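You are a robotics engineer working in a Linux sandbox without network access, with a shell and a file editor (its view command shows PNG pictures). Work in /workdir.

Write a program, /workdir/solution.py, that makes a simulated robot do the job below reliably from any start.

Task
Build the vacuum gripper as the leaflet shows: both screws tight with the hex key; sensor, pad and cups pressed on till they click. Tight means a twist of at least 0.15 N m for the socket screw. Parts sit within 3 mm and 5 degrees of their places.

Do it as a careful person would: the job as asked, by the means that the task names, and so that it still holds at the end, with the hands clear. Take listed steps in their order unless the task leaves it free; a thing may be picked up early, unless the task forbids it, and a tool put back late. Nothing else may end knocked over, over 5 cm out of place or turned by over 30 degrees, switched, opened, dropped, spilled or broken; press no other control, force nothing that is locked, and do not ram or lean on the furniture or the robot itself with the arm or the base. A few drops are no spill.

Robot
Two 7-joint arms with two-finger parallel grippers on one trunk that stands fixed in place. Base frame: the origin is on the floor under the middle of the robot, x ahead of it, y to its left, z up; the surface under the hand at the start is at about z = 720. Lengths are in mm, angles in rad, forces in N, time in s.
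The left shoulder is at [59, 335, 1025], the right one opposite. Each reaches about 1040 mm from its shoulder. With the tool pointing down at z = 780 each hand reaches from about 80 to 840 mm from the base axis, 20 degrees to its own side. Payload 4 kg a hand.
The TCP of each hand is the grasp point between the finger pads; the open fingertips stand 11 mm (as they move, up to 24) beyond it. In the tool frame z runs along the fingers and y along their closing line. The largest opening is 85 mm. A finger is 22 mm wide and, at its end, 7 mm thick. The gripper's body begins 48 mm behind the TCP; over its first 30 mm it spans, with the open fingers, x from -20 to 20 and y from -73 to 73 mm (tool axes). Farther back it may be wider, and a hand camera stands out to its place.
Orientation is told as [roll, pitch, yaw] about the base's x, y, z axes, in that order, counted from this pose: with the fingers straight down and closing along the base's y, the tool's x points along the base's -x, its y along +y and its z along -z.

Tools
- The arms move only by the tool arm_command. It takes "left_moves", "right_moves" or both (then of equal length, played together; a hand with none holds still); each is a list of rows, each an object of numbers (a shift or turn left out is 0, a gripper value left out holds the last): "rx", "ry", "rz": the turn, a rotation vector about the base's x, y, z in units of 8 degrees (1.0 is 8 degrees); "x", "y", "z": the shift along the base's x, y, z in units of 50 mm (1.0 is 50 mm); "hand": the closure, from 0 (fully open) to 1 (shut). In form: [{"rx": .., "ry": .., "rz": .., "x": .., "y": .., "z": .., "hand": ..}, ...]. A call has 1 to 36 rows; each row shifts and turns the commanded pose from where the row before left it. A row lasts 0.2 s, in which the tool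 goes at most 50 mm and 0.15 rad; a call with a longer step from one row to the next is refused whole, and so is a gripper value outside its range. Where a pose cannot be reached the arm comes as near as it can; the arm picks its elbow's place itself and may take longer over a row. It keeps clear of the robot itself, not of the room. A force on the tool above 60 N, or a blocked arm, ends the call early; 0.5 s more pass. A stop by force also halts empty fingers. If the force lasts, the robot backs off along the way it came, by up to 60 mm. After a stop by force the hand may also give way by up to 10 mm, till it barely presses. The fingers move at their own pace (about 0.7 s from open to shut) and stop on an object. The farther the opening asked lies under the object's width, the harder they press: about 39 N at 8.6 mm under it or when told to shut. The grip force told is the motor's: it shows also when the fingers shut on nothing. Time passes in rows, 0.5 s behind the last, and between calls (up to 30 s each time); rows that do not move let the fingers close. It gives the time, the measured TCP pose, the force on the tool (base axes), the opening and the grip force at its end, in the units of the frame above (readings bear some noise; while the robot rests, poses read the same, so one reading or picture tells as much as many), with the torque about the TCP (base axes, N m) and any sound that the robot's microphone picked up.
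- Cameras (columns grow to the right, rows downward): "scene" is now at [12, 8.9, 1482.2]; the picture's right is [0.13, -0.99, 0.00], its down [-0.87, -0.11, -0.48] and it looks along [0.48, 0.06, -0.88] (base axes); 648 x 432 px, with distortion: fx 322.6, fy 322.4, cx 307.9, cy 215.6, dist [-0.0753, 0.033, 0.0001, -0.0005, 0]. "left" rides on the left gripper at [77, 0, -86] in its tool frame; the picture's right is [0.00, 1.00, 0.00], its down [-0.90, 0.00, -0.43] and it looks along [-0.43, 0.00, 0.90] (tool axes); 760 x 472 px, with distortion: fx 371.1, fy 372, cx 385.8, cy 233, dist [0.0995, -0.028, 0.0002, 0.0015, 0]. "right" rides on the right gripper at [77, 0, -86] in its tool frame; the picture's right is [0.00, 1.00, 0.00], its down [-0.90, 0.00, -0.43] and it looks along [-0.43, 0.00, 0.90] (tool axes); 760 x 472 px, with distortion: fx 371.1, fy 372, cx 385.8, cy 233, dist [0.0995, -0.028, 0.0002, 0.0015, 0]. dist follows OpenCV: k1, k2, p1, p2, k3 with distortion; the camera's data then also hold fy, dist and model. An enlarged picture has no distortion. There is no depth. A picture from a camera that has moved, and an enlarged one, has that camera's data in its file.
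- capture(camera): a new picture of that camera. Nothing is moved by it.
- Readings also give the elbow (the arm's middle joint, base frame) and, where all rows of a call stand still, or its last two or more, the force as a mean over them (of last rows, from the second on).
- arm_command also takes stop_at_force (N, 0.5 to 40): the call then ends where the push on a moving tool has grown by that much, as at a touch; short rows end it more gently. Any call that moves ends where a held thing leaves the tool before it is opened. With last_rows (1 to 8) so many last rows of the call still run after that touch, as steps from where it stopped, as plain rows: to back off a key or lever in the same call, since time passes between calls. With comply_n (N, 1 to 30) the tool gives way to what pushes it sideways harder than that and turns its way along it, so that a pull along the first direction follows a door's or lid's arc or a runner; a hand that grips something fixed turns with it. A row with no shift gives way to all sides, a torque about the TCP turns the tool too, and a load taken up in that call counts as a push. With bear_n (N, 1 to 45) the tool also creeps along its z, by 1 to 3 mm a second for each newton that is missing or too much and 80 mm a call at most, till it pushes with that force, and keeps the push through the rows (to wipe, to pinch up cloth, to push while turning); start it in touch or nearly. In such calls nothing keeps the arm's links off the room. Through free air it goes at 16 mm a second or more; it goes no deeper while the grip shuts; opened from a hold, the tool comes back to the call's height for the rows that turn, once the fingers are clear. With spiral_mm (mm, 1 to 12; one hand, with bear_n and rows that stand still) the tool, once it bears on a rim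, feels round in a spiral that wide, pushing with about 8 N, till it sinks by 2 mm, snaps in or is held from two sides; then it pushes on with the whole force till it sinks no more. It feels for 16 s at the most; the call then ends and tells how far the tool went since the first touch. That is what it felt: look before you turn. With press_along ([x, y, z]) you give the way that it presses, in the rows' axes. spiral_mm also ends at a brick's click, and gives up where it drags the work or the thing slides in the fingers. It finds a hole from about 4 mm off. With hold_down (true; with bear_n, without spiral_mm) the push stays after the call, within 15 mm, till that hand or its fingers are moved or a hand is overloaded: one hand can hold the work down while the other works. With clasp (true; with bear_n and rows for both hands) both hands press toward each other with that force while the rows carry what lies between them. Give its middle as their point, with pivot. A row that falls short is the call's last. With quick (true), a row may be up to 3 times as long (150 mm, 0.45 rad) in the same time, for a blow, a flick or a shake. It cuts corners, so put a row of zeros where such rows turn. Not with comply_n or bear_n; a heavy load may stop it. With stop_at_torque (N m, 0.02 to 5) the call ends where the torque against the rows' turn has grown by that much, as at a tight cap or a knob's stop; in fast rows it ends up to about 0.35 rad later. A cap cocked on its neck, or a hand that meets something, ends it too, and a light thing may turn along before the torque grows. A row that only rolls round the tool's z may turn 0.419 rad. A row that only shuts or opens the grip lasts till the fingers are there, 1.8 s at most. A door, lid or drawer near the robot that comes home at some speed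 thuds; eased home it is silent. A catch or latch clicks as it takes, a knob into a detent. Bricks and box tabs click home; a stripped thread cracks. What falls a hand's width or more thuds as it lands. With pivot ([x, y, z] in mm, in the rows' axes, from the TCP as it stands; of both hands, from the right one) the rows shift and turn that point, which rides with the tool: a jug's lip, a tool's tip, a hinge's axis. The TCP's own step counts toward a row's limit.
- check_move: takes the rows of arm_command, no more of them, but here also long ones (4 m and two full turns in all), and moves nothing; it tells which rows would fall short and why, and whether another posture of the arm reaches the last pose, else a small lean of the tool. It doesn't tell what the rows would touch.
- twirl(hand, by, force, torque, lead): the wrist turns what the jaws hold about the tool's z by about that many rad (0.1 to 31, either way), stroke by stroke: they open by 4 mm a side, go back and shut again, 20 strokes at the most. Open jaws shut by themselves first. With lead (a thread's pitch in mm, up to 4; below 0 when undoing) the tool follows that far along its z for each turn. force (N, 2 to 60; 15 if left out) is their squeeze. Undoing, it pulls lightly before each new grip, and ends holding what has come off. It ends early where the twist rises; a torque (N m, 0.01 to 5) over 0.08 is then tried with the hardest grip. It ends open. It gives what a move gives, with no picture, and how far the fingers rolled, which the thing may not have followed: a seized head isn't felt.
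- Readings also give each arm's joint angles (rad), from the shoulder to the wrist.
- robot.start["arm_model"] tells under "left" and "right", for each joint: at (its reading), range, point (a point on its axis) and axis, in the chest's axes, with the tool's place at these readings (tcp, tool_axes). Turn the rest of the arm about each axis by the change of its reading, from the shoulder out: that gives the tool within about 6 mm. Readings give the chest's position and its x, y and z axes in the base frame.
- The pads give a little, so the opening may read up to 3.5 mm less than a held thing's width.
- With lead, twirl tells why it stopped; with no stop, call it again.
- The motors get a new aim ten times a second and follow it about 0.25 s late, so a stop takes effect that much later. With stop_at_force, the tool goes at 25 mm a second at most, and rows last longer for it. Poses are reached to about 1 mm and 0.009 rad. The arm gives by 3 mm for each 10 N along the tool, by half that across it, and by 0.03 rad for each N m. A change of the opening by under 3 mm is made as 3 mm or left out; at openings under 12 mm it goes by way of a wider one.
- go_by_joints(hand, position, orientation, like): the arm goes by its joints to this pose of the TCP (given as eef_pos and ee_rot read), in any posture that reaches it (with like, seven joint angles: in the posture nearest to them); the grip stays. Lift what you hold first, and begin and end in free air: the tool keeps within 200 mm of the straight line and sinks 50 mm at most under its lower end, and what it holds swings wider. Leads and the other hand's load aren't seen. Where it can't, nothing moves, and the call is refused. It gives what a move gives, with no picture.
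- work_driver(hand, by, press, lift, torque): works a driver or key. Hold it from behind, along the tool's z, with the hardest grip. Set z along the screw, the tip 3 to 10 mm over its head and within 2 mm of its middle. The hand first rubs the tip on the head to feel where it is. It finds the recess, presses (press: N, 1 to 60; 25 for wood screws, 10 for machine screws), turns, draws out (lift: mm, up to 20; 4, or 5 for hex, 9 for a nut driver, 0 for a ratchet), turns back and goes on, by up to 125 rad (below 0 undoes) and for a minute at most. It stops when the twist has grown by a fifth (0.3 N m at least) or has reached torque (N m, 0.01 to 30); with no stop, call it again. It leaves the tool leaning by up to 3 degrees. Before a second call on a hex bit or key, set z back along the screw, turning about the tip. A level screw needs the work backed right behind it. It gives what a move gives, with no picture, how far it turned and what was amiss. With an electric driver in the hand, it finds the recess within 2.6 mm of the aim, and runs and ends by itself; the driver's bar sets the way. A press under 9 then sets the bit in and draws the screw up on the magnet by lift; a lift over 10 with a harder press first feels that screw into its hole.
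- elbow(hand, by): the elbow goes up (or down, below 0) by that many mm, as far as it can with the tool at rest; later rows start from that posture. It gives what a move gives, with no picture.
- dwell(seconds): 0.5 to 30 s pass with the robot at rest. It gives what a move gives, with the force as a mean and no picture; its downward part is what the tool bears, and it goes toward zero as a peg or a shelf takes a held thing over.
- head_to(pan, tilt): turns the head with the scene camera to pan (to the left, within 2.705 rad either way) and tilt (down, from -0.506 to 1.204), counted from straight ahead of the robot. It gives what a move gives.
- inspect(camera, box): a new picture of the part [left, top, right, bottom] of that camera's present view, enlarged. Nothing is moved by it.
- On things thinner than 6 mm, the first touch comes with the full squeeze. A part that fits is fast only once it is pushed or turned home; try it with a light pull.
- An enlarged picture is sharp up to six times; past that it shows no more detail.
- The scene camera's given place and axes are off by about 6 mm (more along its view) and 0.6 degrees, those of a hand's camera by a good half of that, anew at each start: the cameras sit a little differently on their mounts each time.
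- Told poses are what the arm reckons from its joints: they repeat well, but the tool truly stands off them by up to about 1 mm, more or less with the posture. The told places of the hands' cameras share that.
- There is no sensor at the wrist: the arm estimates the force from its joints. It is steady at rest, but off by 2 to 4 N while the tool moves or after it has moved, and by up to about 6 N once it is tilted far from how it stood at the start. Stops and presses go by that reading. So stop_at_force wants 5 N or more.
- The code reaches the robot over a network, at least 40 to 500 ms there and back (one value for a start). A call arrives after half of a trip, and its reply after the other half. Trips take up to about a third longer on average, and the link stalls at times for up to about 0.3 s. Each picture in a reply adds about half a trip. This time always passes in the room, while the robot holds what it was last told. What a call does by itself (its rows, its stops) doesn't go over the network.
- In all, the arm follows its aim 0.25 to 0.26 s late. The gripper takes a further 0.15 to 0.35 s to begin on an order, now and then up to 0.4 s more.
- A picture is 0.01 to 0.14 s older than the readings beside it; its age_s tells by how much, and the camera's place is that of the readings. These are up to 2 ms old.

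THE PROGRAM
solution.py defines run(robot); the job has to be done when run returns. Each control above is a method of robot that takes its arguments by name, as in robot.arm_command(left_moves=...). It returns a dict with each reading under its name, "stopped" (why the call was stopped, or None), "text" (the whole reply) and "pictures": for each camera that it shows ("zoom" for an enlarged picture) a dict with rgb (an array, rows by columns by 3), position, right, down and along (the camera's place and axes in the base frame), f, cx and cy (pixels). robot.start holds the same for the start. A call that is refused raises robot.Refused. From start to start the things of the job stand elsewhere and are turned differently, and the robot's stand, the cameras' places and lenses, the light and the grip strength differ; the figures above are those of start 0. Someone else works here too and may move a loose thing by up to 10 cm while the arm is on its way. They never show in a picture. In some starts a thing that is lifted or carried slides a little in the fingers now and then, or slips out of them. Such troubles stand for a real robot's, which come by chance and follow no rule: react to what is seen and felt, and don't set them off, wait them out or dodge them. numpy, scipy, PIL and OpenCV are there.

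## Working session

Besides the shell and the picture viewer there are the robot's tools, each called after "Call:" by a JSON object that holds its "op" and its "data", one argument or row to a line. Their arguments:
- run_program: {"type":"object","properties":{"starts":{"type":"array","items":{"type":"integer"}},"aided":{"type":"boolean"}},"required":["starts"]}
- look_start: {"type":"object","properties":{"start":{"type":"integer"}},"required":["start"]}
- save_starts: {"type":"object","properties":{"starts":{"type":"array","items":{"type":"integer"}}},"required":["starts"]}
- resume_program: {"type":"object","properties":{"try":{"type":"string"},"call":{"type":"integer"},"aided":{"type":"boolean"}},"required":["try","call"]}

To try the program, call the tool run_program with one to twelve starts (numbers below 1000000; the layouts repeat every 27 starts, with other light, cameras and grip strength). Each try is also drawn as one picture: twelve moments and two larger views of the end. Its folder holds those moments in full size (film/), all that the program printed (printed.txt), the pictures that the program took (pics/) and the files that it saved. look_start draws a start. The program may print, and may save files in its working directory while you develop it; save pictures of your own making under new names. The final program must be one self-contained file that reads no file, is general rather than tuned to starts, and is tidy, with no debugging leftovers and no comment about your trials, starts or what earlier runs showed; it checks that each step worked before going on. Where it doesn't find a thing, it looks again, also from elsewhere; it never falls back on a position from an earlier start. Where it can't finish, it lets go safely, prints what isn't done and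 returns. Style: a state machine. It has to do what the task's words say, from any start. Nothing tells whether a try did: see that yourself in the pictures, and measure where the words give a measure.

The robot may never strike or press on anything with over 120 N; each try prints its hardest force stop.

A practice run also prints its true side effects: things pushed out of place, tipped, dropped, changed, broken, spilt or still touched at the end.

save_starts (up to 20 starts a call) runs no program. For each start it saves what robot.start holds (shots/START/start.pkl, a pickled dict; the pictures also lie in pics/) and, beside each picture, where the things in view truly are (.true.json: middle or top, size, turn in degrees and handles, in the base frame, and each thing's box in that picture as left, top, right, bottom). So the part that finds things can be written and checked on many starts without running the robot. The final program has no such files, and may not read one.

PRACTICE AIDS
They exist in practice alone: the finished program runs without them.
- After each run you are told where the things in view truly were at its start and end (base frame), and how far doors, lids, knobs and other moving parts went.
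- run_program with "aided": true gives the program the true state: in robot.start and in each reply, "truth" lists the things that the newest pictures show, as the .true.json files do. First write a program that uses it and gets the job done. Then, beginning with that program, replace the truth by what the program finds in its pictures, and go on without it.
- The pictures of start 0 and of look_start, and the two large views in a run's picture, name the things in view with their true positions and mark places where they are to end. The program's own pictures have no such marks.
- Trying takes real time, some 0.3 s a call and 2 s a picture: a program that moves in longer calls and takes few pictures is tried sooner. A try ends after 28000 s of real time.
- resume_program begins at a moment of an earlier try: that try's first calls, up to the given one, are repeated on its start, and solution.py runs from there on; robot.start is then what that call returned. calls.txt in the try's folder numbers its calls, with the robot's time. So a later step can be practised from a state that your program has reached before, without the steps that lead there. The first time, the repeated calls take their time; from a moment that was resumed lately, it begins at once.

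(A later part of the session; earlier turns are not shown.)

```bash
cd /workdir && cat dev.py wrapper.py lg rv.py prog.py sub.py; ls runs | tail -20; df -h . | tail -1
```

```text
"""Dev harness: tracing, pictures, checkpoints."""
import os,sys,time,pickle,glob,traceback,io
import prog as P
import numpy as np, cv2
cv2.setNumThreads(1)
np.set_printoptions(precision=1,suppress=True,linewidth=200)
NAMES={'suction cup':'cup','guide collar':'collar','cell sensor':'sensor','flange gasket':'gasket','lifting pad':'pad','socket screw':'screw','stem spring':'spring','gripper plate':'plate'}
class S: n=0; t=0.; depth=0; log=None; truth=None; job=None; rb=None; stop=None
def log(*a):
    S.log.write(f'{S.n:4d} {S.t:6.1f} '+'  '*S.depth+' '.join(fmt(x) for x in a)+'\n'); S.log.flush()
def fmt(x):
    if isinstance(x,str): return x
    if isinstance(x,P.Pose):
        return f'<{x.p[0]:.1f} {x.p[1]:.1f} {x.p[2]:.1f} t{np.degrees(x.tilt):.0f}@{np.degrees(np.arctan2(x.axis[1],x.axis[0])):.0f} y{np.degrees(x.yaw):.0f}>'
    if isinstance(x,P.Thing): return x.kind.name+str(x.middle)
    if isinstance(x,(P.Kind,P.Seat,P.Arm)): return x.name
    if isinstance(x,P.Hand): return x.arm.name[0].upper()
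    if isinstance(x,P.Visit): return f'({x.arm.name} at {fmt(x.pose)} tool {fmt(x.tool)} w{x.hold.width} way{len(x.way)})'
    if isinstance(x,(float,np.floating)): return f'{x:.2f}'
    if isinstance(x,np.ndarray): return str(x) if x.size<8 else f'arr{len(x)}'
    if isinstance(x,(list,tuple)): return '['+' '.join(fmt(y) for y in x)+']' if len(x)<5 else f'list{len(x)}'
    if isinstance(x,P.View): return f'v{getattr(x,"n","")}'
    if isinstance(x,(P.Job,P.Bench)): return ''
    if callable(x): return x.__name__
    return str(x)[:40]
def trace(owner,name,enter=True,after=None):
    f=getattr(owner,name)
    def g(*a,**k):
        head=name+' '+' '.join(fmt(x) for x in a)+''.join(f' {n}={fmt(v)}' for n,v in k.items())
        if enter: log(head)
        S.depth+=1; t0=time.process_time()
        try: r=f(*a,**k)
        except BaseException as e:
            S.depth-=1; log('!!',name,type(e).__name__,str(e)); raise
        S.depth-=1
        x=after(r,*a,**k) if after else ''
        if not enter: log(head,'->',r,x or '',f'cpu{time.process_time()-t0:.1f}' if time.process_time()-t0>1 else '')
        elif r is not None or x: log('=',name,r,x or '')
        return r
    g.__name__=name; setattr(owner,name,g)
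def image(view,up=1): return cv2.resize(np.clip(255*(np.maximum(view.tone[...,::-1]**2-4,0)/330)**0.7,0,255).astype(np.uint8),None,fx=up,fy=up,interpolation=cv2.INTER_CUBIC)
def overlay(tag,views,shape,pose,text=''):
    ims=[]
    for v in views[:3]:
        up=760/v.size[0]; im=image(v,up)
        if pose is not None:
            for u in P.Shot(v,pose.p,shape.radius).edges(shape,pose)[1]:
                u=(u+0.5)*up-0.5; cv2.circle(im,(int(u[0]*16),int(u[1]*16)),16,(0,255,255),-1,cv2.LINE_AA,4)
        ims.append(im)
    im=np.hstack(ims); cv2.putText(im,f'{S.n} {tag} {text}',(5,28),0,0.9,(0,255,0),2)
    cv2.imwrite(f'o{S.n:04d}_{tag}.jpg',im,[1,80])
def near_truth(kind,middle):
    T=[t for t in S.truth or [] if NAMES.get(t['name'])==kind.name]
    if not T: return ''
    t=min(T,key=lambda t:np.linalg.norm(middle-t['centre'])); return f"err{middle-t['centre']} tilt{t['tilt']}"
class Robot:
    def __init__(s,robot): s._r=robot; s.start=robot.start; s.Refused=robot.Refused
    def __getattr__(s,name):
        f=getattr(s._r,name)
        def g(**k):
            S.n+=1
            r=f(**k); S.t=r.get('time_s',S.t)
            if r.get('truth'): S.truth=r['truth']
            extra=[l for l in r['text'].split('\n') if l.startswith(('heard','stopped','turned'))]
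            if name=='inspect':
                S.last=r['pictures']['zoom']
                if os.path.exists('/workdir/KEEP'):
                    p=dict(S.last); p.pop('rgb'); a=[h.arm for h in S.job.hands if h.arm.name==k['camera']]; p['tool']=[(x.pose.p,x.pose.R,x.opening) for x in a]; p['camera']=k['camera']; pickle.dump(p,open(f'p{S.n:04d}.pkl','wb'))
            elif name not in('arm_command','dwell') or extra or 'spiral_mm' in k:
                h=k.get('hand') or ('left' if 'left_moves' in k else 'right')
                log('   .',name,{a:b for a,b in k.items() if 'moves' not in a}.__repr__(),'|'.join(extra)[:230],np.array(r[h+'_eef_pos']),'F',np.array(r[h+'_wrist_force']))
                if name=='work_driver' or 'spiral_mm' in k: log('   .',[l for l in r['text'].split('\n') if not l.startswith(('left_','right_','chest','head','time'))].__repr__())
            return r
        return g
def constants():
    C={('kind',n):k for n,k in P.KINDS.items()}; C.update({('seat',i):s for i,s in enumerate(P.SEATS+[P.KEY_SEAT])})
    C.update({('hold',n,i):h for n,H in P.HOLDS.items() for i,h in enumerate(H)}); C[('robot',)]=S.rb; return C
def save(job,path):
    ids={id(v):k for k,v in constants().items() if v is not None}
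    class Pk(pickle.Pickler):
        def persistent_id(s,o): return ids.get(id(o))
    for h in job.hands: h.arm.reply={k:v for k,v in h.arm.reply.items() if k!='pictures'}
    Pk(open(path,'wb')).dump((S.n,S.t,job))
def restore(path):
    C=constants()
    class U(pickle.Unpickler):
        def persistent_load(s,i): return C[i]
    return U(open(path,'rb')).load()
def upgrade(job):
    job.__dict__.setdefault('presses',0)
    for h in job.hands: h.arm.__dict__.setdefault('tried',[])
    for t in job.bench.things if job.bench else []: t.__dict__.setdefault('sunk',0.)
    return job
def install():
    J,H,A=P.Job,P.Hand,P.Arm
    choose=J.choose
    def chk(job):
        save(job,f'ck{S.n:04d}.pkl')
        if S.stop and S.stop(job): return None
        return choose(job)
    J.choose=chk
    for n in 'find_bench calibrate survey choose look_again pick lay_down insert check fasten fetch_key tighten inspect recover finish search make_sure unblock'.split():
        if hasattr(J,n): trace(J,n)
    trace(J,'sits_right',False); trace(J,'will_be_shut_in',False)
    for n in 'pick hover lay_down insert press drive'.split(): trace(H,n)
    trace(J,'return_key'); trace(H,'still_holds',False,lambda r,h:f'op{h.arm.opening} gf{h.arm.read("grip_force")}')
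    trace(H,'measure_key',False,lambda r,h:fmt(h.grip))
    fit=P.fit
    def ft(shape,pose,shots,*a,**k):
        r=fit(shape,pose,shots,*a,**k)
        if shape is P.KEY_TIP: log('tip',r[1],S.job.right.arm.pose.local(r[0].p)); overlay('tip',[shots[0].view],shape,r[0],f'{r[1]:.2f}')
        return r
    P.fit=ft
    trace(H,'lower',False)
    trace(H,'calibrate',False,lambda r,h,*a:fmt(h.stand)+str(h.camera.error))
    trace(H,'locate',False,lambda r,h,kind,*a:near_truth(kind,r(kind.shape.middle)) if r else '')
    trace(H,'measure_grip',False,lambda r,h:fmt(h.grip)+' '+fmt(h.held)+' op'+fmt(h.arm.opening)+' '+near_truth(h.held.kind,h.held.middle))
    trace(H,'measure_work',False,lambda r,h:fmt(h.plate))
    trace(H,'pressing_pose',False)
    trace(H,'let_go',False,lambda r,h:'')
    trace(A,'feel',False,lambda r,a,g,*x,**k:f'at{a.pose.p} F{a.force} op{a.opening}')
    trace(A,'settle',False,lambda r,a,g,*x,**k:f'off{a.pose.p-g.p}')
    trace(A,'set_width',False,lambda r,a,w:f'op{a.opening} gf{a.read("grip_force")} F{a.force}')
    trace(A,'go',False,lambda r,a,*x,**k:f'q{np.array(a.read("joint angles"))}')
    trace(P,'plan',False)
    shoot=P.Camera.shoot
    def sh(c,*a,**k):
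        v=shoot(c,*a,**k); v.n=S.n; S.view=v; return v
    P.Camera.shoot=sh
    refit=H.refit
    def rf(h,thing,pose,slack,frame=np.eye(3),views=None,**k):
        r=refit(h,thing,pose,slack,frame,views,**k); m=thing.kind.shape.middle
        log('refit',thing.kind,r[1],'moved',r[0](m)-pose(m),f'turned{np.degrees(P.Rotation.from_matrix(r[0].R@pose.R.T).magnitude()):.1f}',near_truth(thing.kind,r[0](m)))
        overlay(thing.kind.name,views or [S.view],thing.kind.shape,r[0],f'{r[1]:.2f}'); return r
    H.refit=rf
    rec=P.recognise
    def rc(kind,views,place,*a,**k):
        r=rec(kind,views,place,*a,**k)
        if not k.get('quick'):
            log('recognise',kind,views,place,'->',*r); overlay('find_'+kind.name,views,kind.shape,r[0],f'{r[1]:.2f}')
        return r
    P.recognise=rc
    trace(P,'sightings',False,lambda r,*a:''.join(f'\n{S.n} {S.t:.0f} seen {k.name}: '+' '.join(f'{v:.2f}{p[:2].round()}' for v,p in s) for k,s in r.items()))
    scan=J.scan
    def sc(*a,**k):
        ims=[]
        for v in scan(*a,**k):
            ims.append(cv2.resize(image(v),(380,236),interpolation=cv2.INTER_AREA)); yield v
        log('scan',len(ims),'views')
        ims+=[ims[0]*0]*(-len(ims)%4) if ims else []
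        if ims: cv2.imwrite(f'o{S.n:04d}_scan.jpg',np.vstack([np.hstack(ims[i:i+4]) for i in range(0,len(ims),4)]),[1,85])
    J.scan=sc
    def pr(*a):
        print(f'[{S.n} {S.t:.0f}s]',*a); log('PRINT',*a)
    P.print=pr
def run(robot,stop=None,resume=None):
    S.log=open('log.txt','w'); S.rb=Robot(robot); S.stop=stop; S.truth=robot.start.get('truth'); install(); t0=time.time()
    try:
        if robot.start['time_s']>0:
            for f in sorted(glob.glob('/workdir/runs/*/ck*.pkl'),reverse=True):
                try: n,t,job=restore(f)
                except Exception: continue
                if abs(t-robot.start['time_s'])<0.6 and all(np.linalg.norm(np.array(robot.start[h.arm.name+'_eef_pos'])-h.arm.pose.p)<3 for h in job.hands): break
            else: raise SystemExit('no checkpoint')
            S.n=n; log('resumed',f)
            for h in job.hands: h.arm.reply=robot.start
            upgrade(job)
            job.find_bench=job.choose
            if resume: resume(job)
        else: job=P.Job(S.rb)
        S.job=job; job.run()
    except Exception:
        log(traceback.format_exc()); print(traceback.format_exc()[-900:])
    print(f'calls {S.n} sim {S.t:.0f} real {time.time()-t0:.0f} cpu {time.process_time():.0f} MB {__import__("resource").getrusage(0).ru_maxrss//1024}')
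import sys
sys.path.insert(0,'/workdir')
import dev
def run(robot): dev.run(robot)
#!/bin/bash
# lg run from to [width]
awk -v a=$2 -v b=$3 '$1>=a && $1<=b' runs/$1/log.txt | grep -v -E " go | = |will_be_shut_in|\[\] -> \[|let_go|measure_work|   \. \[" | sed -E 's/ +/ /g' | cut -c1-${4:-170}
"""Reload pictures of a run as views."""
import glob,pickle,os,re,json,numpy as np,cv2,prog as P,dev
def job_at(run,n):
    f=[f for f in sorted(glob.glob(f'runs/{run}/ck*.pkl')) if int(f[-8:-4])<=n][-1]
    return dev.upgrade(dev.restore(f)[2])
def view(run,n,shrink=1,job=None):
    job=job or job_at(run,n); p=pickle.load(open(f'runs/{run}/p{n:04d}.pkl','rb'))
    f=sorted(glob.glob(f'runs/{run}/pics/*zoom.png'),key=lambda f:int(os.path.basename(f).split('_')[0]))[sorted(glob.glob(f'runs/{run}/p[0-9]*.pkl')).index(f'runs/{run}/p{n:04d}.pkl')]
    p['rgb']=cv2.imread(f)[...,::-1]
    h=job.left if p['camera']=='left' else job.right; tp,tR,op=p['tool'][0]; tool=P.Pose(tp,tR)
    v=P.View(p,h.camera.error,[s.moved(tool) for s in P.hand_solids(round(op))[:8]],shrink,h.camera.table); v.n=n; v.tool=tool; v.opening=op
    return v
import os
os.environ['OMP_NUM_THREADS']='1'; os.environ['OPENBLAS_NUM_THREADS']='1'
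import glob as _g
for _f in sorted(_g.glob('/workdir/src/*.py')): exec(compile(open(_f).read(),_f,'exec'))
def sub(f,a,b):
    f='/workdir/src/'+f if '/' not in f else f
    s=open(f).read(); assert s.count(a)==1,(f,a,s.count(a)); open(f,'w').write(s.replace(a,b))
def cut(f,a,b,new):
    """replace from marker a up to (not including) marker b"""
    f='/workdir/src/'+f if '/' not in f else f
    s=open(f).read(); assert s.count(a)==1,(f,a,s.count(a)); i=s.index(a); j=s.index(b,i+1) if b else len(s)
    open(f,'w').write(s[:i]+new+s[j:])
016_start6
016_start7
016_start8
016_start9
017_start10
017_start3
017_start7
017_start9
018_start0
018_start10
018_start11
018_start12
018_start13
018_start14
018_start15
018_start16
018_start17
018_start19
018_start4
018_start8
/dev/vda        252G  5.0G   77G   7% /
```

```bash
cd /workdir && ./lg 018_start12 300 480 190
```

```text
 304 514.8 recognise screw [v301 v304] [361.9 -4.2 732. ] -> None 0.00
 304 514.8 locate R screw [361.9 -4.2 732. ] screw[361.9 -4.2 732. ] -> None cpu3.1
 304 514.8 search [screw] [361.9 -4.2 732. ] 150 False
 313 529.0 scan 3 views
 313 529.0 sightings [screw] <generator object install.<locals>.sc at False -> {<prog.Kind object at 0x7f3b2d078cb0>: [ 
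313 529 seen screw: 0.62[418. -25.] cpu3.1
 319 535.6 recognise screw [v316 v319] [418.4 -24.7 728. ] -> <425.9 -13.0 722.0 t81@-126 y-29> 0.75
 319 535.6 locate R screw [418.4 -24.7 728. ] -> <425.9 -13.0 722.0 t81@-126 y-29> err[ 0.3 -0. -0.7] tilt82 cpu1.1
 319 535.6 search [screw] [361.9 -4.2 732. ] 150 True
 319 535.6 choose 
 319 535.6 plan [left right] screw[417.3 -25. 724.3] [[<616.4 -80.2 763.1 t0@0 y0> 0.00] [<616.4 -80.2 766.6 t0@0 y0> 0.88] [<616.4 -80.2 769.6 t0@0 y0> 1.62]] -> [10.31 (right at <425.9 -13
 319 535.6 plan [left right] screw[ 612.3 -412.6 724.2] [[<616.4 -80.2 763.1 t0@0 y0> 0.00] [<616.4 -80.2 766.6 t0@0 y0> 0.88] [<616.4 -80.2 769.6 t0@0 y0> 1.62]] -> [inf None None] cpu2.8
 319 535.6 pick 
 319 535.6 pick R screw[417.3 -25. 724.3] (right at <425.9 -13.0 722.0 t81@-126 y-126> tool <410.9 -33.9 746.9 t180@54 y54> w13 way1)
 322 545.5 refit screw 0.82 moved [-0.1 -0.3 0.2] turned0.6 err[ 0.2 -0.3 -0.5] tilt82
 323 548.2 feel right <410.9 -34.3 747.1 t180@58 y55> step=5 -> 1.09 at[411.9 -34.4 748.2] F[ 3.2 1.6 -0.2] op21.8 
 324 549.2 settle right <410.9 -34.3 747.1 t180@58 y55> 0.70 -> None off[-0.5 0. -0.1] 
 325 550.4 set_width right 4.00 -> None op12.9 gf33.2 F[ 3.2 -0.1 0.8] 
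 327 553.1 lay_down 
 327 553.1 lay_down R [<324.7 75.0 724.6 t81@-90 y-90>]
 327 553.1 hover R [[<324.7 75.0 724.6 t81@-90 y-90> 0.00]] 35
 328 554.3 . arm_command {} stopped in row 4 (right hand): the held thing left the tool; the commanded pose is now the measured one [361.7 12.3 810.4] F [ 2.8 -0.1 -0.7]
 328 554.3 !! hover Slipped the fingers have closed further on the part
 328 554.3 !! lay_down Slipped the fingers have closed further on the part
 328 554.3 !! lay_down Slipped the fingers have closed further on the part
 328 554.3 PRINT lay_down: the fingers have closed further on the part
 328 554.3 recover 
 329 555.5 still_holds R -> False op3.7 gf0.1 
 330 557.0 choose 
 330 557.0 make_sure screw[365.1 22.9 732. ]
 336 562.3 recognise screw [v333 v336] [365.1 22.9 732. ] -> <380.9 -5.5 722.7 t73@113 y16> 0.47
 339 567.5 recognise screw [v333 v336 v339] [365.1 22.9 732. ] -> <381.8 -6.7 725.0 t81@114 y20> 0.65
 339 567.5 locate R screw [365.1 22.9 732. ] screw[365.1 22.9 732. ] -> <381.8 -6.7 725.0 t81@114 y20> err[0.8 1.8 2.5] tilt82 cpu6.2
 339 567.5 choose 
 339 567.5 plan [left right] screw[375.8 6.8 727.5] [[<616.4 -80.2 763.1 t0@0 y0> 0.00] [<616.4 -80.2 766.6 t0@0 y0> 0.88] [<616.4 -80.2 769.6 t0@0 y0> 1.62]] -> [9.40 (right at <381.8 -6.7 
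 339 567.5 plan [left right] screw[ 612.3 -412.6 724.2] [[<616.4 -80.2 763.1 t0@0 y0> 0.00] [<616.4 -80.2 766.6 t0@0 y0> 0.88] [<616.4 -80.2 769.6 t0@0 y0> 1.62]] -> [inf None None] cpu3.3
 339 567.5 pick 
 339 567.5 pick R screw[375.8 6.8 727.5] (right at <381.8 -6.7 725.0 t81@114 y-66> tool <366.8 27.2 747.4 t135@-66 y114> w13 way1)
 342 581.3 refit screw 0.92 moved [-2.9 3. -1. ] turned1.2 err[-2. 4.8 1.4] tilt82
 342 581.3 !! pick Trouble the screw is not where it was
 342 581.3 !! pick Trouble the screw is not where it was
 342 581.3 PRINT pick: the screw is not where it was
 342 581.3 recover 
 342 581.3 choose 
 342 581.3 make_sure screw[375.8 6.8 727.5]
 348 588.6 recognise screw [v345 v348] [375.8 6.8 727.5] -> <381.8 -8.2 723.1 t81@114 y20> 0.94
 348 588.6 locate R screw [375.8 6.8 727.5] screw[375.8 6.8 727.5] -> <381.8 -8.2 723.1 t81@114 y20> err[0.7 0.4 0.4] tilt82 cpu1.3
 348 588.6 choose 
 348 588.6 plan [left right] screw[375.7 5.4 725.4] [[<616.4 -80.2 763.1 t0@0 y0> 0.00] [<616.4 -80.2 766.6 t0@0 y0> 0.88] [<616.4 -80.2 769.6 t0@0 y0> 1.62]] -> [9.61 (right at <381.8 -8.2 
 348 588.6 plan [left right] screw[ 612.3 -412.6 724.2] [[<616.4 -80.2 763.1 t0@0 y0> 0.00] [<616.4 -80.2 766.6 t0@0 y0> 0.88] [<616.4 -80.2 769.6 t0@0 y0> 1.62]] -> [inf None None] cpu2.4
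 348 588.6 pick 
 348 588.6 pick R screw[375.7 5.4 725.4] (right at <381.8 -8.2 723.1 t81@114 y-66> tool <367.6 23.7 747.6 t135@-66 y114> w13 way1)
 351 597.0 refit screw 0.96 moved [-1.6 1.6 -0.4] turned0.5 err[-0.9 1.9 0. ] tilt82
 352 599.6 feel right <365.8 25.4 747.0 t134@-66 y114> step=5 -> -0.63 at[366. 24.8 746.7] F[1.7 0.8 0.6] op22.4 
 352 599.6 settle right <365.8 25.4 747.0 t134@-66 y114> 0.70 -> None off[ 0.2 -0.6 -0.3] 
 353 600.8 set_width right 4.00 -> None op12.9 gf34.9 F[1.6 1.3 0.5] 
 355 603.3 insert 
 355 603.3 insert R screw at (21, 0)
 355 603.3 hover R [[<616.4 -80.2 763.1 t0@0 y0> 0.00] [<616.4 -80.2 766.6 t0@0 y0> 0.88] [<616.4 -80.2 769.6 t0@0 y0> 1.62]] 35.70
 357 608.7 still_holds R -> True op12.9 gf34.2 
 358 608.7 refit screw 0.71 moved [ 0.7 -0.6 -0. ] turned0.2 err[ 1.5 -0.8 1.5] tilt0
 358 608.7 measure_grip R -> 0.94 <-7.7 0.1 40.9 t144@0 y180> screw[616.5 -81.8 819.5] op12.90 err[ 1.5 -0.8 1.5] tilt0 
 359 608.7 refit plate 0.29 moved [ 0.6 -0.6 1.2] turned0.1 err[2. 2.2 0.5] tilt0
 360 611.0 feel right <629.3 -93.4 819.8 t144@135 y135> step=5 -> -0.10 at[629.4 -93.2 819.7] F[ 1.1 1.1 -1.6] op12.9 
 360 611.0 settle right <629.3 -93.4 819.8 t144@135 y135> 0.35 -> None off[ 0.1 0.2 -0.1] 
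 361 612.4 feel right <629.3 -93.4 808.6 t144@135 y135> step=3 -> 0.22 at[629.9 -92.8 808.8] F[ 0.5 2.5 -2. ] op12.9 
 361 612.4 lower R <629.3 -93.4 808.6 t144@135 y135> 7.20 -> True 
 362 613.4 set_width right 22.00 -> None op22.1 gf0.1 F[1.1 2.5 0. ] 
 363 614.8 check 
 365 615.9 refit screw 0.74 moved [0.6 0.6 0.3] turned0.4 err[ 1.6 -0.2 1.2] tilt0
 365 615.9 sits_right R None -> True 
 365 615.9 fasten 
 365 615.9 choose 
 365 615.9 plan [left right] screw[ 612.3 -412.6 724.2] [[<575.0 -80.9 764.3 t0@-175 y0> 0.00] [<575.0 -80.9 767.8 t0@-175 y0> 0.88] [<575.0 -80.9 770.8 t0@-175 y0> 1.62]] -> [inf None None]
 365 615.9 unblock screw[ 612.3 -412.6 724.2] [[<575.0 -80.9 764.3 t0@-175 y0> 0.00] [<575.0 -80.9 767.8 t0@-175 y0> 0.88] [<575.0 -80.9 770.8 t0@-175 y0> 1.62]]
 365 615.9 plan [left right] screw[ 612.3 -412.6 724.2] [[<575.0 -80.9 764.3 t0@-175 y0> 0.00] [<575.0 -80.9 767.8 t0@-175 y0> 0.88] [<575.0 -80.9 770.8 t0@-175 y0> 1.62]] [key[ 576.3 -500.6
 365 615.9 plan [left right] screw[ 612.3 -412.6 724.2] [[<575.0 -80.9 764.3 t0@-175 y0> 0.00] [<575.0 -80.9 767.8 t0@-175 y0> 0.88] [<575.0 -80.9 770.8 t0@-175 y0> 1.62]] daring=1.50 -> [in
 365 615.9 plan [left right] screw[ 612.3 -412.6 724.2] [[<575.0 -80.9 764.3 t0@-175 y0> 0.00] [<575.0 -80.9 767.8 t0@-175 y0> 0.88] [<575.0 -80.9 770.8 t0@-175 y0> 1.62]] daring=3.50 -> [in
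 365 615.9 !! choose Trouble no grip is found for the screw
 365 615.9 PRINT choose: no grip is found for the screw
 365 615.9 recover 
 365 615.9 choose 
 365 615.9 make_sure screw[ 612.3 -412.6 724.2]
 371 637.2 recognise screw [v368 v371] [ 612.3 -412.6 724.2] -> <614.5 -427.2 722.8 t81@98 y6> 0.81
 371 637.2 locate R screw [ 612.3 -412.6 724.2] screw[ 612.3 -412.6 724.2] -> <614.5 -427.2 722.8 t81@98 y6> err[ 1.3 -0.5 0.1] tilt81 cpu1.2
 371 637.2 choose 
 371 637.2 plan [left right] screw[ 612.3 -412.5 725.1] [[<575.0 -80.9 764.3 t0@-175 y0> 0.00] [<575.0 -80.9 767.8 t0@-175 y0> 0.88] [<575.0 -80.9 770.8 t0@-175 y0> 1.62]] -> [inf None None]
 371 637.2 unblock screw[ 612.3 -412.5 725.1] [[<575.0 -80.9 764.3 t0@-175 y0> 0.00] [<575.0 -80.9 767.8 t0@-175 y0> 0.88] [<575.0 -80.9 770.8 t0@-175 y0> 1.62]]
 371 637.2 plan [left right] screw[ 612.3 -412.5 725.1] [[<575.0 -80.9 764.3 t0@-175 y0> 0.00] [<575.0 -80.9 767.8 t0@-175 y0> 0.88] [<575.0 -80.9 770.8 t0@-175 y0> 1.62]] [key[ 576.3 -500.6
 371 637.2 plan [left right] screw[ 612.3 -412.5 725.1] [[<575.0 -80.9 764.3 t0@-175 y0> 0.00] [<575.0 -80.9 767.8 t0@-175 y0> 0.88] [<575.0 -80.9 770.8 t0@-175 y0> 1.62]] daring=1.50 -> [in
 371 637.2 plan [left right] screw[ 612.3 -412.5 725.1] [[<575.0 -80.9 764.3 t0@-175 y0> 0.00] [<575.0 -80.9 767.8 t0@-175 y0> 0.88] [<575.0 -80.9 770.8 t0@-175 y0> 1.62]] daring=3.50 -> [10
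 371 637.2 pick 
 371 637.2 pick R screw[ 612.3 -412.5 725.1] (right at <614.5 -427.2 722.8 t81@98 y158> tool <617.2 -405.2 748.5 t165@-170 y-79> w13 way1)
 374 656.9 refit screw 0.75 moved [-0.2 0. 0. ] turned0.2 err[ 1.2 -0.5 0.1] tilt81
 375 659.7 feel right <617.1 -405.2 748.5 t165@-171 y-80> step=5 -> 0.00 at[ 617.5 -405.5 748.4] F[1.7 0.8 0.8] op22.1 
 375 659.7 settle right <617.1 -405.2 748.5 t165@-171 y-80> 0.70 -> None off[ 0.4 -0.3 -0.1] 
 376 660.9 set_width right 4.00 -> None op12.9 gf31.8 F[1.2 0.6 0.3] 
 378 663.4 lay_down 
 378 663.4 lay_down R [<324.7 75.0 724.6 t81@-90 y-90>]
 378 663.4 hover R [[<324.7 75.0 724.6 t81@-90 y-90> 0.00]] 35
 380 670.2 still_holds R -> True op12.9 gf32.2 
 381 670.2 refit screw 0.89 moved [ 0.2 -1.1 0.7] turned0.5 err[0.1 0.1 1.1] tilt82
 381 670.2 measure_grip R -> 1.42 <19.7 0.2 25.7 t99@-180 y-180> screw[324.1 60.1 762.1] op12.90 err[0.1 0.1 1.1] tilt82 
 382 672.7 feel right <324.5 55.4 750.3 t180@-87 y90> step=5 -> -0.39 at[325.5 55.1 749.9] F[ 0.7 0.9 -0.3] op12.9 
 383 673.9 set_width right 22.00 -> None op22.1 gf0.1 F[0.7 0.7 0.1] 
 384 675.3 choose 
 384 675.3 make_sure screw[325.8 59.9 726.4]
 390 681.6 recognise screw [v387 v390] [325.8 59.9 726.4] -> <324.9 74.6 722.3 t80@-93 y-1> 0.83
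 390 681.6 locate R screw [325.8 59.9 726.4] screw[325.8 59.9 726.4] -> <324.9 74.6 722.3 t80@-93 y-1> err[ 0.2 -0.1 -0. ] tilt81 cpu1.2
 390 681.6 choose 
 390 681.6 plan [left right] screw[324.2 59.9 725. ] [[<575.0 -80.9 764.3 t0@-175 y0> 0.00] [<575.0 -80.9 767.8 t0@-175 y0> 0.88] [<575.0 -80.9 770.8 t0@-175 y0> 1.62]] -> [7.38 (left at <32
 390 681.6 pick 
 390 681.6 pick L screw[324.2 59.9 725. ] (left at <324.9 74.6 722.3 t80@-93 y87> tool <323.4 40.4 747.6 t136@87 y-93> w13 way1)
 394 692.7 refit screw 1.00 moved [-0.8 -0.8 -0. ] turned0.3 err[-0.5 -1. -0.1] tilt81
 395 696.1 feel left <322.5 39.5 747.5 t136@87 y-93> step=5 -> 0.41 at[321. 38.7 747.4] F[ 1.9 -1.3 -1.1] op22.1 
 396 697.1 settle left <322.5 39.5 747.5 t136@87 y-93> 0.70 -> None off[-0. 0.2 -0.2] 
 397 698.6 set_width left 4.00 -> None op12.9 gf30.6 F[ 0.3 -1.7 -1.1] 
 399 701.1 insert 
 399 701.1 insert L screw at (-21, 0)
 399 701.1 hover L [[<573.5 -80.1 763.5 t0@0 y-0> 0.00] [<573.5 -80.1 767.0 t0@0 y-0> 0.88] [<573.5 -80.1 770.0 t0@0 y-0> 1.62]] 35.70
 401 707.8 . elbow {'hand': 'left', 'by': 200} [555.6 -80.7 844.3] F [ 2. 1.2 -1.3]
 402 708.9 still_holds L -> True op12.9 gf30.5 
 403 708.9 refit screw 0.70 moved [-0.8 -0.3 -0. ] turned0.3 err[-0.8 -0.3 0.9] tilt2
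 403 708.9 measure_grip L -> 0.89 <-8.0 0.3 41.2 t144@0 y180> screw[573.2 -81.3 820.9] op12.90 err[-0.8 -0.3 0.9] tilt2 
 404 708.9 refit plate 0.75 moved [-0.9 -1.1 0.4] turned0.1 err[-0.4 0.8 0.1] tilt0
 405 711.1 feel left <554.7 -80.8 819.6 t144@-0 y0> step=5 -> -0.21 at[554.3 -80.8 819.4] F[ 2.3 1.2 -0.8] op12.9 
 408 714.1 settle left <554.7 -80.8 819.6 t144@-0 y0> 0.35 -> None off[ 0.1 -1.1 -0.2] 
 409 715.5 feel left <554.7 -80.8 808.4 t144@-0 y0> step=3 -> -0.40 at[555. -79.7 808.1] F[0.9 0.3 1. ] op12.9 
 409 715.5 lower L <554.7 -80.8 808.4 t144@-0 y0> 7.20 -> True 
 410 716.7 set_width left 22.00 -> None op22.1 gf0.0 F[0.9 0.3 1. ] 
 411 718.0 check 
 413 719.3 refit screw 0.11 moved [ 0.7 -0.1 0.6] turned0.0 err[-42.8 -1.3 1. ] tilt0
 413 719.3 sits_right L None -> False 
 416 722.5 refit screw 0.17 moved [-2.1 0.1 0.1] turned0.8 err[-45.5 -1.1 0.5] tilt0
 416 722.5 sits_right L [v416] -> False 
 418 728.0 . elbow {'hand': 'left', 'by': 200} [484.2 -21.6 883.3] F [ 1.8 -0.3 -1.7]
 420 729.1 refit screw 0.13 moved [-0.5 -0.2 -2.1] turned0.3 err[-44. -1.4 -1.7] tilt0
 420 729.1 sits_right L [v420] -> False 
 420 729.1 !! check Trouble the screw at (-21, 0) does not sit right
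 420 729.1 PRINT check: the screw at (-21, 0) does not sit right
 420 729.1 recover 
 420 729.1 choose 
 420 729.1 make_sure screw[572.6 -81.2 777.4]
 427 740.2 recognise screw [v424 v427] [572.6 -81.2 777.4] -> <561.4 -61.0 762.8 t59@-64 y11> 0.06
 427 740.2 locate R screw [572.6 -81.2 777.4] screw[572.6 -81.2 777.4] -> None cpu3.0
 427 740.2 search [screw] [572.6 -81.2 777.4] 150 False
 439 759.4 scan 4 views
 439 759.4 sightings [screw] <generator object install.<locals>.sc at False -> {<prog.Kind object at 0x7f3b2d078cb0>: [ 
439 759 seen screw: 0.86[ 540. -110.] 0.44[ 563. -133.] 0.41[629. -72.] 0.40[ 614. -121.] cpu7.1
 445 768.1 recognise screw [v442 v445] [ 540.4 -110.5 725.4] -> <541.5 -95.9 721.9 t80@-95 y-5> 0.79
 445 768.1 locate R screw [ 540.4 -110.5 725.4] -> <541.5 -95.9 721.9 t80@-95 y-5> err[ 1.2 -0.7 -0.6] tilt81 cpu1.5
 445 768.1 search [screw] [572.6 -81.2 777.4] 150 True
 445 768.1 choose 
 445 768.1 plan [left right] screw[ 540.2 -110.7 724.4] [[<575.0 -80.9 764.3 t0@-175 y0> 0.00] [<575.0 -80.9 767.8 t0@-175 y0> 0.88] [<575.0 -80.9 770.8 t0@-175 y0> 1.62]] -> [inf None None]
 445 768.1 unblock screw[ 540.2 -110.7 724.4] [[<575.0 -80.9 764.3 t0@-175 y0> 0.00] [<575.0 -80.9 767.8 t0@-175 y0> 0.88] [<575.0 -80.9 770.8 t0@-175 y0> 1.62]]
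 445 768.1 plan [left right] screw[ 540.2 -110.7 724.4] [[<575.0 -80.9 764.3 t0@-175 y0> 0.00] [<575.0 -80.9 767.8 t0@-175 y0> 0.88] [<575.0 -80.9 770.8 t0@-175 y0> 1.62]] [spring[ 542.3 -18
 445 768.1 plan [left right] screw[ 540.2 -110.7 724.4] [[<575.0 -80.9 764.3 t0@-175 y0> 0.00] [<575.0 -80.9 767.8 t0@-175 y0> 0.88] [<575.0 -80.9 770.8 t0@-175 y0> 1.62]] [spring[ 542.3 -18
 445 768.1 plan [left right] screw[ 540.2 -110.7 724.4] [[<575.0 -80.9 764.3 t0@-175 y0> 0.00] [<575.0 -80.9 767.8 t0@-175 y0> 0.88] [<575.0 -80.9 770.8 t0@-175 y0> 1.62]] [spring[ 542.3 -18
 445 768.1 plan [left right] screw[ 540.2 -110.7 724.4] [[<575.0 -80.9 764.3 t0@-175 y0> 0.00] [<575.0 -80.9 767.8 t0@-175 y0> 0.88] [<575.0 -80.9 770.8 t0@-175 y0> 1.62]] [spring[ 542.3 -18
 445 768.1 plan [left right] screw[ 540.2 -110.7 724.4] [[<575.0 -80.9 764.3 t0@-175 y0> 0.00] [<575.0 -80.9 767.8 t0@-175 y0> 0.88] [<575.0 -80.9 770.8 t0@-175 y0> 1.62]] daring=1.50 -> [in
 445 768.1 plan [left right] screw[ 540.2 -110.7 724.4] [[<575.0 -80.9 764.3 t0@-175 y0> 0.00] [<575.0 -80.9 767.8 t0@-175 y0> 0.88] [<575.0 -80.9 770.8 t0@-175 y0> 1.62]] daring=3.50 -> [in
 445 768.1 !! choose Trouble no grip is found for the screw
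 445 768.1 PRINT choose: no grip is found for the screw
 445 768.1 recover 
 445 768.1 choose 
 445 768.1 make_sure screw[ 540.2 -110.7 724.4]
 451 801.8 recognise screw [v448 v451] [ 540.2 -110.7 724.4] -> <541.2 -95.8 721.7 t79@-95 y-5> 0.78
 451 801.8 locate R screw [ 540.2 -110.7 724.4] screw[ 540.2 -110.7 724.4] -> <541.2 -95.8 721.7 t79@-95 y-5> err[ 1. -0.5 -0.5] tilt81 cpu1.1
 451 801.8 choose 
 451 801.8 plan [left right] screw[ 540. -110.5 724.5] [[<575.0 -80.9 764.3 t0@-175 y0> 0.00] [<575.0 -80.9 767.8 t0@-175 y0> 0.88] [<575.0 -80.9 770.8 t0@-175 y0> 1.62]] -> [inf None None] 
 451 801.8 unblock screw[ 540. -110.5 724.5] [[<575.0 -80.9 764.3 t0@-175 y0> 0.00] [<575.0 -80.9 767.8 t0@-175 y0> 0.88] [<575.0 -80.9 770.8 t0@-175 y0> 1.62]]
 451 801.8 plan [left right] screw[ 540. -110.5 724.5] [[<575.0 -80.9 764.3 t0@-175 y0> 0.00] [<575.0 -80.9 767.8 t0@-175 y0> 0.88] [<575.0 -80.9 770.8 t0@-175 y0> 1.62]] [spring[ 542.3 -180
 451 801.8 plan [left right] screw[ 540. -110.5 724.5] [[<575.0 -80.9 764.3 t0@-175 y0> 0.00] [<575.0 -80.9 767.8 t0@-175 y0> 0.88] [<575.0 -80.9 770.8 t0@-175 y0> 1.62]] [spring[ 542.3 -180
 451 801.8 plan [left right] screw[ 540. -110.5 724.5] [[<575.0 -80.9 764.3 t0@-175 y0> 0.00] [<575.0 -80.9 767.8 t0@-175 y0> 0.88] [<575.0 -80.9 770.8 t0@-175 y0> 1.62]] [spring[ 542.3 -180
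 451 801.8 plan [left right] screw[ 540. -110.5 724.5] [[<575.0 -80.9 764.3 t0@-175 y0> 0.00] [<575.0 -80.9 767.8 t0@-175 y0> 0.88] [<575.0 -80.9 770.8 t0@-175 y0> 1.62]] [spring[ 542.3 -180
 451 801.8 plan [left right] screw[ 540. -110.5 724.5] [[<575.0 -80.9 764.3 t0@-175 y0> 0.00] [<575.0 -80.9 767.8 t0@-175 y0> 0.88] [<575.0 -80.9 770.8 t0@-175 y0> 1.62]] daring=1.50 -> [inf
 451 801.8 plan [left right] screw[ 540. -110.5 724.5] [[<575.0 -80.9 764.3 t0@-175 y0> 0.00] [<575.0 -80.9 767.8 t0@-175 y0> 0.88] [<575.0 -80.9 770.8 t0@-175 y0> 1.62]] daring=3.50 -> [inf
 451 801.8 !! choose Trouble no grip is found for the screw
 451 801.8 PRINT choose: no grip is found for the screw
 451 801.8 recover 
 451 801.8 choose 
 451 801.8 make_sure screw[ 540. -110.5 724.5]
 457 833.9 recognise screw [v454 v457] [ 540. -110.5 724.5] -> <541.3 -95.9 722.0 t80@-95 y-5> 0.79
 457 833.9 locate R screw [ 540. -110.5 724.5] screw[ 540. -110.5 724.5] -> <541.3 -95.9 722.0 t80@-95 y-5> err[ 1. -0.6 -0.5] tilt81 cpu1.2
 457 833.9 choose 
 457 833.9 plan [left right] screw[ 540. -110.6 724.5] [[<575.0 -80.9 764.3 t0@-175 y0> 0.00] [<575.0 -80.9 767.8 t0@-175 y0> 0.88] [<575.0 -80.9 770.8 t0@-175 y0> 1.62]] -> [inf None None] 
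 457 833.9 unblock screw[ 540. -110.6 724.5] [[<575.0 -80.9 764.3 t0@-175 y0> 0.00] [<575.0 -80.9 767.8 t0@-175 y0> 0.88] [<575.0 -80.9 770.8 t0@-175 y0> 1.62]]
 457 833.9 plan [left right] screw[ 540. -110.6 724.5] [[<575.0 -80.9 764.3 t0@-175 y0> 0.00] [<575.0 -80.9 767.8 t0@-175 y0> 0.88] [<575.0 -80.9 770.8 t0@-175 y0> 1.62]] [spring[ 542.3 -180
 457 833.9 plan [left right] screw[ 540. -110.6 724.5] [[<575.0 -80.9 764.3 t0@-175 y0> 0.00] [<575.0 -80.9 767.8 t0@-175 y0> 0.88] [<575.0 -80.9 770.8 t0@-175 y0> 1.62]] [spring[ 542.3 -180
 457 833.9 plan [left right] screw[ 540. -110.6 724.5] [[<575.0 -80.9 764.3 t0@-175 y0> 0.00] [<575.0 -80.9 767.8 t0@-175 y0> 0.88] [<575.0 -80.9 770.8 t0@-175 y0> 1.62]] [spring[ 542.3 -180
 457 833.9 plan [left right] screw[ 540. -110.6 724.5] [[<575.0 -80.9 764.3 t0@-175 y0> 0.00] [<575.0 -80.9 767.8 t0@-175 y0> 0.88] [<575.0 -80.9 770.8 t0@-175 y0> 1.62]] [spring[ 542.3 -180
 457 833.9 plan [left right] screw[ 540. -110.6 724.5] [[<575.0 -80.9 764.3 t0@-175 y0> 0.00] [<575.0 -80.9 767.8 t0@-175 y0> 0.88] [<575.0 -80.9 770.8 t0@-175 y0> 1.62]] daring=1.50 -> [inf
 457 833.9 plan [left right] screw[ 540. -110.6 724.5] [[<575.0 -80.9 764.3 t0@-175 y0> 0.00] [<575.0 -80.9 767.8 t0@-175 y0> 0.88] [<575.0 -80.9 770.8 t0@-175 y0> 1.62]] daring=3.50 -> [inf
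 457 833.9 !! choose Trouble no grip is found for the screw
 457 833.9 PRINT choose: no grip is found for the screw
 457 833.9 recover 
 457 833.9 choose 
 457 833.9 make_sure screw[ 540. -110.6 724.5]
 463 866.1 recognise screw [v460 v463] [ 540. -110.6 724.5] -> <541.3 -95.9 721.7 t80@-95 y-5> 0.76
 463 866.1 locate R screw [ 540. -110.6 724.5] screw[ 540. -110.6 724.5] -> <541.3 -95.9 721.7 t80@-95 y-5> err[ 0.9 -0.6 -0.8] tilt81 cpu1.4
 463 866.1 choose 
 463 866.1 plan [left right] screw[ 539.9 -110.6 724.2] [[<575.0 -80.9 764.3 t0@-175 y0> 0.00] [<575.0 -80.9 767.8 t0@-175 y0> 0.88] [<575.0 -80.9 770.8 t0@-175 y0> 1.62]] -> [inf None None]
 463 866.1 unblock screw[ 539.9 -110.6 724.2] [[<575.0 -80.9 764.3 t0@-175 y0> 0.00] [<575.0 -80.9 767.8 t0@-175 y0> 0.88] [<575.0 -80.9 770.8 t0@-175 y0> 1.62]]
 463 866.1 plan [left right] screw[ 539.9 -110.6 724.2] [[<575.0 -80.9 764.3 t0@-175 y0> 0.00] [<575.0 -80.9 767.8 t0@-175 y0> 0.88] [<575.0 -80.9 770.8 t0@-175 y0> 1.62]] [spring[ 542.3 -18
 463 866.1 plan [left right] screw[ 539.9 -110.6 724.2] [[<575.0 -80.9 764.3 t0@-175 y0> 0.00] [<575.0 -80.9 767.8 t0@-175 y0> 0.88] [<575.0 -80.9 770.8 t0@-175 y0> 1.62]] [spring[ 542.3 -18
 463 866.1 plan [left right] screw[ 539.9 -110.6 724.2] [[<575.0 -80.9 764.3 t0@-175 y0> 0.00] [<575.0 -80.9 767.8 t0@-175 y0> 0.88] [<575.0 -80.9 770.8 t0@-175 y0> 1.62]] [spring[ 542.3 -18
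 463 866.1 plan [left right] screw[ 539.9 -110.6 724.2] [[<575.0 -80.9 764.3 t0@-175 y0> 0.00] [<575.0 -80.9 767.8 t0@-175 y0> 0.88] [<575.0 -80.9 770.8 t0@-175 y0> 1.62]] [spring[ 542.3 -18
 463 866.1 plan [left right] screw[ 539.9 -110.6 724.2] [[<575.0 -80.9 764.3 t0@-175 y0> 0.00] [<575.0 -80.9 767.8 t0@-175 y0> 0.88] [<575.0 -80.9 770.8 t0@-175 y0> 1.62]] daring=1.50 -> [in
 463 866.1 plan [left right] screw[ 539.9 -110.6 724.2] [[<575.0 -80.9 764.3 t0@-175 y0> 0.00] [<575.0 -80.9 767.8 t0@-175 y0> 0.88] [<575.0 -80.9 770.8 t0@-175 y0> 1.62]] daring=3.50 -> [in
 463 866.1 !! choose Trouble no grip is found for the screw
 463 866.1 PRINT choose: no grip is found for the screw
 463 866.1 recover 
 463 866.1 choose 
 463 866.1 make_sure screw[ 539.9 -110.6 724.2]
 469 898.7 recognise screw [v466 v469] [ 539.9 -110.6 724.2] -> <541.3 -95.8 721.9 t80@-95 y-5> 0.80
 469 898.7 locate R screw [ 539.9 -110.6 724.2] screw[ 539.9 -110.6 724.2] -> <541.3 -95.8 721.9 t80@-95 y-5> err[ 1. -0.5 -0.6] tilt81 cpu1.3
 469 898.7 choose 
 469 898.7 plan [left right] screw[ 540. -110.5 724.4] [[<575.0 -80.9 764.3 t0@-175 y0> 0.00] [<575.0 -80.9 767.8 t0@-175 y0> 0.88] [<575.0 -80.9 770.8 t0@-175 y0> 1.62]] -> [inf None None] 
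 469 898.7 unblock screw[ 540. -110.5 724.4] [[<575.0 -80.9 764.3 t0@-175 y0> 0.00] [<575.0 -80.9 767.8 t0@-175 y0> 0.88] [<575.0 -80.9 770.8 t0@-175 y0> 1.62]]
 469 898.7 plan [left right] screw[ 540. -110.5 724.4] [[<575.0 -80.9 764.3 t0@-175 y0> 0.00] [<575.0 -80.9 767.8 t0@-175 y0> 0.88] [<575.0 -80.9 770.8 t0@-175 y0> 1.62]] [spring[ 542.3 -180
 469 898.7 plan [left right] screw[ 540. -110.5 724.4] [[<575.0 -80.9 764.3 t0@-175 y0> 0.00] [<575.0 -80.9 767.8 t0@-175 y0> 0.88] [<575.0 -80.9 770.8 t0@-175 y0> 1.62]] [spring[ 542.3 -180
 469 898.7 plan [left right] screw[ 540. -110.5 724.4] [[<575.0 -80.9 764.3 t0@-175 y0> 0.00] [<575.0 -80.9 767.8 t0@-175 y0> 0.88] [<575.0 -80.9 770.8 t0@-175 y0> 1.62]] [spring[ 542.3 -180
 469 898.7 plan [left right] screw[ 540. -110.5 724.4] [[<575.0 -80.9 764.3 t0@-175 y0> 0.00] [<575.0 -80.9 767.8 t0@-175 y0> 0.88] [<575.0 -80.9 770.8 t0@-175 y0> 1.62]] [spring[ 542.3 -180
 469 898.7 plan [left right] screw[ 540. -110.5 724.4] [[<575.0 -80.9 764.3 t0@-175 y0> 0.00] [<575.0 -80.9 767.8 t0@-175 y0> 0.88] [<575.0 -80.9 770.8 t0@-175 y0> 1.62]] daring=1.50 -> [inf
 469 898.7 plan [left right] screw[ 540. -110.5 724.4] [[<575.0 -80.9 764.3 t0@-175 y0> 0.00] [<575.0 -80.9 767.8 t0@-175 y0> 0.88] [<575.0 -80.9 770.8 t0@-175 y0> 1.62]] daring=3.50 -> [inf
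 469 898.7 !! choose Trouble no grip is found for the screw
 469 898.7 PRINT choose: no grip is found for the screw
 469 898.7 recover 
 469 898.7 choose 
 469 898.7 make_sure screw[ 540. -110.5 724.4]
 475 932.8 recognise screw [v472 v475] [ 540. -110.5 724.4] -> <541.3 -95.9 722.2 t80@-95 y-5> 0.82
 475 932.8 locate R screw [ 540. -110.5 724.4] screw[ 540. -110.5 724.4] -> <541.3 -95.9 722.2 t80@-95 y-5> err[ 0.9 -0.6 -0.3] tilt81 cpu1.2
 475 932.8 choose 
 475 932.8 plan [left right] screw[ 539.9 -110.6 724.7] [[<575.0 -80.9 764.3 t0@-175 y0> 0.00] [<575.0 -80.9 767.8 t0@-175 y0> 0.88] [<575.0 -80.9 770.8 t0@-175 y0> 1.62]] -> [inf None None]
 475 932.8 unblock screw[ 539.9 -110.6 724.7] [[<575.0 -80.9 764.3 t0@-175 y0> 0.00] [<575.0 -80.9 767.8 t0@-175 y0> 0.88] [<575.0 -80.9 770.8 t0@-175 y0> 1.62]]
 475 932.8 plan [left right] screw[ 539.9 -110.6 724.7] [[<575.0 -80.9 764.3 t0@-175 y0> 0.00] [<575.0 -80.9 767.8 t0@-175 y0> 0.88] [<575.0 -80.9 770.8 t0@-175 y0> 1.62]] [spring[ 542.3 -18
 475 932.8 plan [left right] screw[ 539.9 -110.6 724.7] [[<575.0 -80.9 764.3 t0@-175 y0> 0.00] [<575.0 -80.9 767.8 t0@-175 y0> 0.88] [<575.0 -80.9 770.8 t0@-175 y0> 1.62]] [spring[ 542.3 -18
 475 932.8 plan [left right] screw[ 539.9 -110.6 724.7] [[<575.0 -80.9 764.3 t0@-175 y0> 0.00] [<575.0 -80.9 767.8 t0@-175 y0> 0.88] [<575.0 -80.9 770.8 t0@-175 y0> 1.62]] [spring[ 542.3 -18
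 475 932.8 plan [left right] screw[ 539.9 -110.6 724.7] [[<575.0 -80.9 764.3 t0@-175 y0> 0.00] [<575.0 -80.9 767.8 t0@-175 y0> 0.88] [<575.0 -80.9 770.8 t0@-175 y0> 1.62]] [spring[ 542.3 -18
 475 932.8 plan [left right] screw[ 539.9 -110.6 724.7] [[<575.0 -80.9 764.3 t0@-175 y0> 0.00] [<575.0 -80.9 767.8 t0@-175 y0> 0.88] [<575.0 -80.9 770.8 t0@-175 y0> 1.62]] daring=1.50 -> [in
 475 932.8 plan [left right] screw[ 539.9 -110.6 724.7] [[<575.0 -80.9 764.3 t0@-175 y0> 0.00] [<575.0 -80.9 767.8 t0@-175 y0> 0.88] [<575.0 -80.9 770.8 t0@-175 y0> 1.62]] daring=3.50 -> [in
 475 932.8 !! choose Trouble no grip is found for the screw
 475 932.8 PRINT choose: no grip is found for the screw
 475 932.8 recover 
 475 932.8 choose 
 475 932.8 make_sure screw[ 539.9 -110.6 724.7]
```

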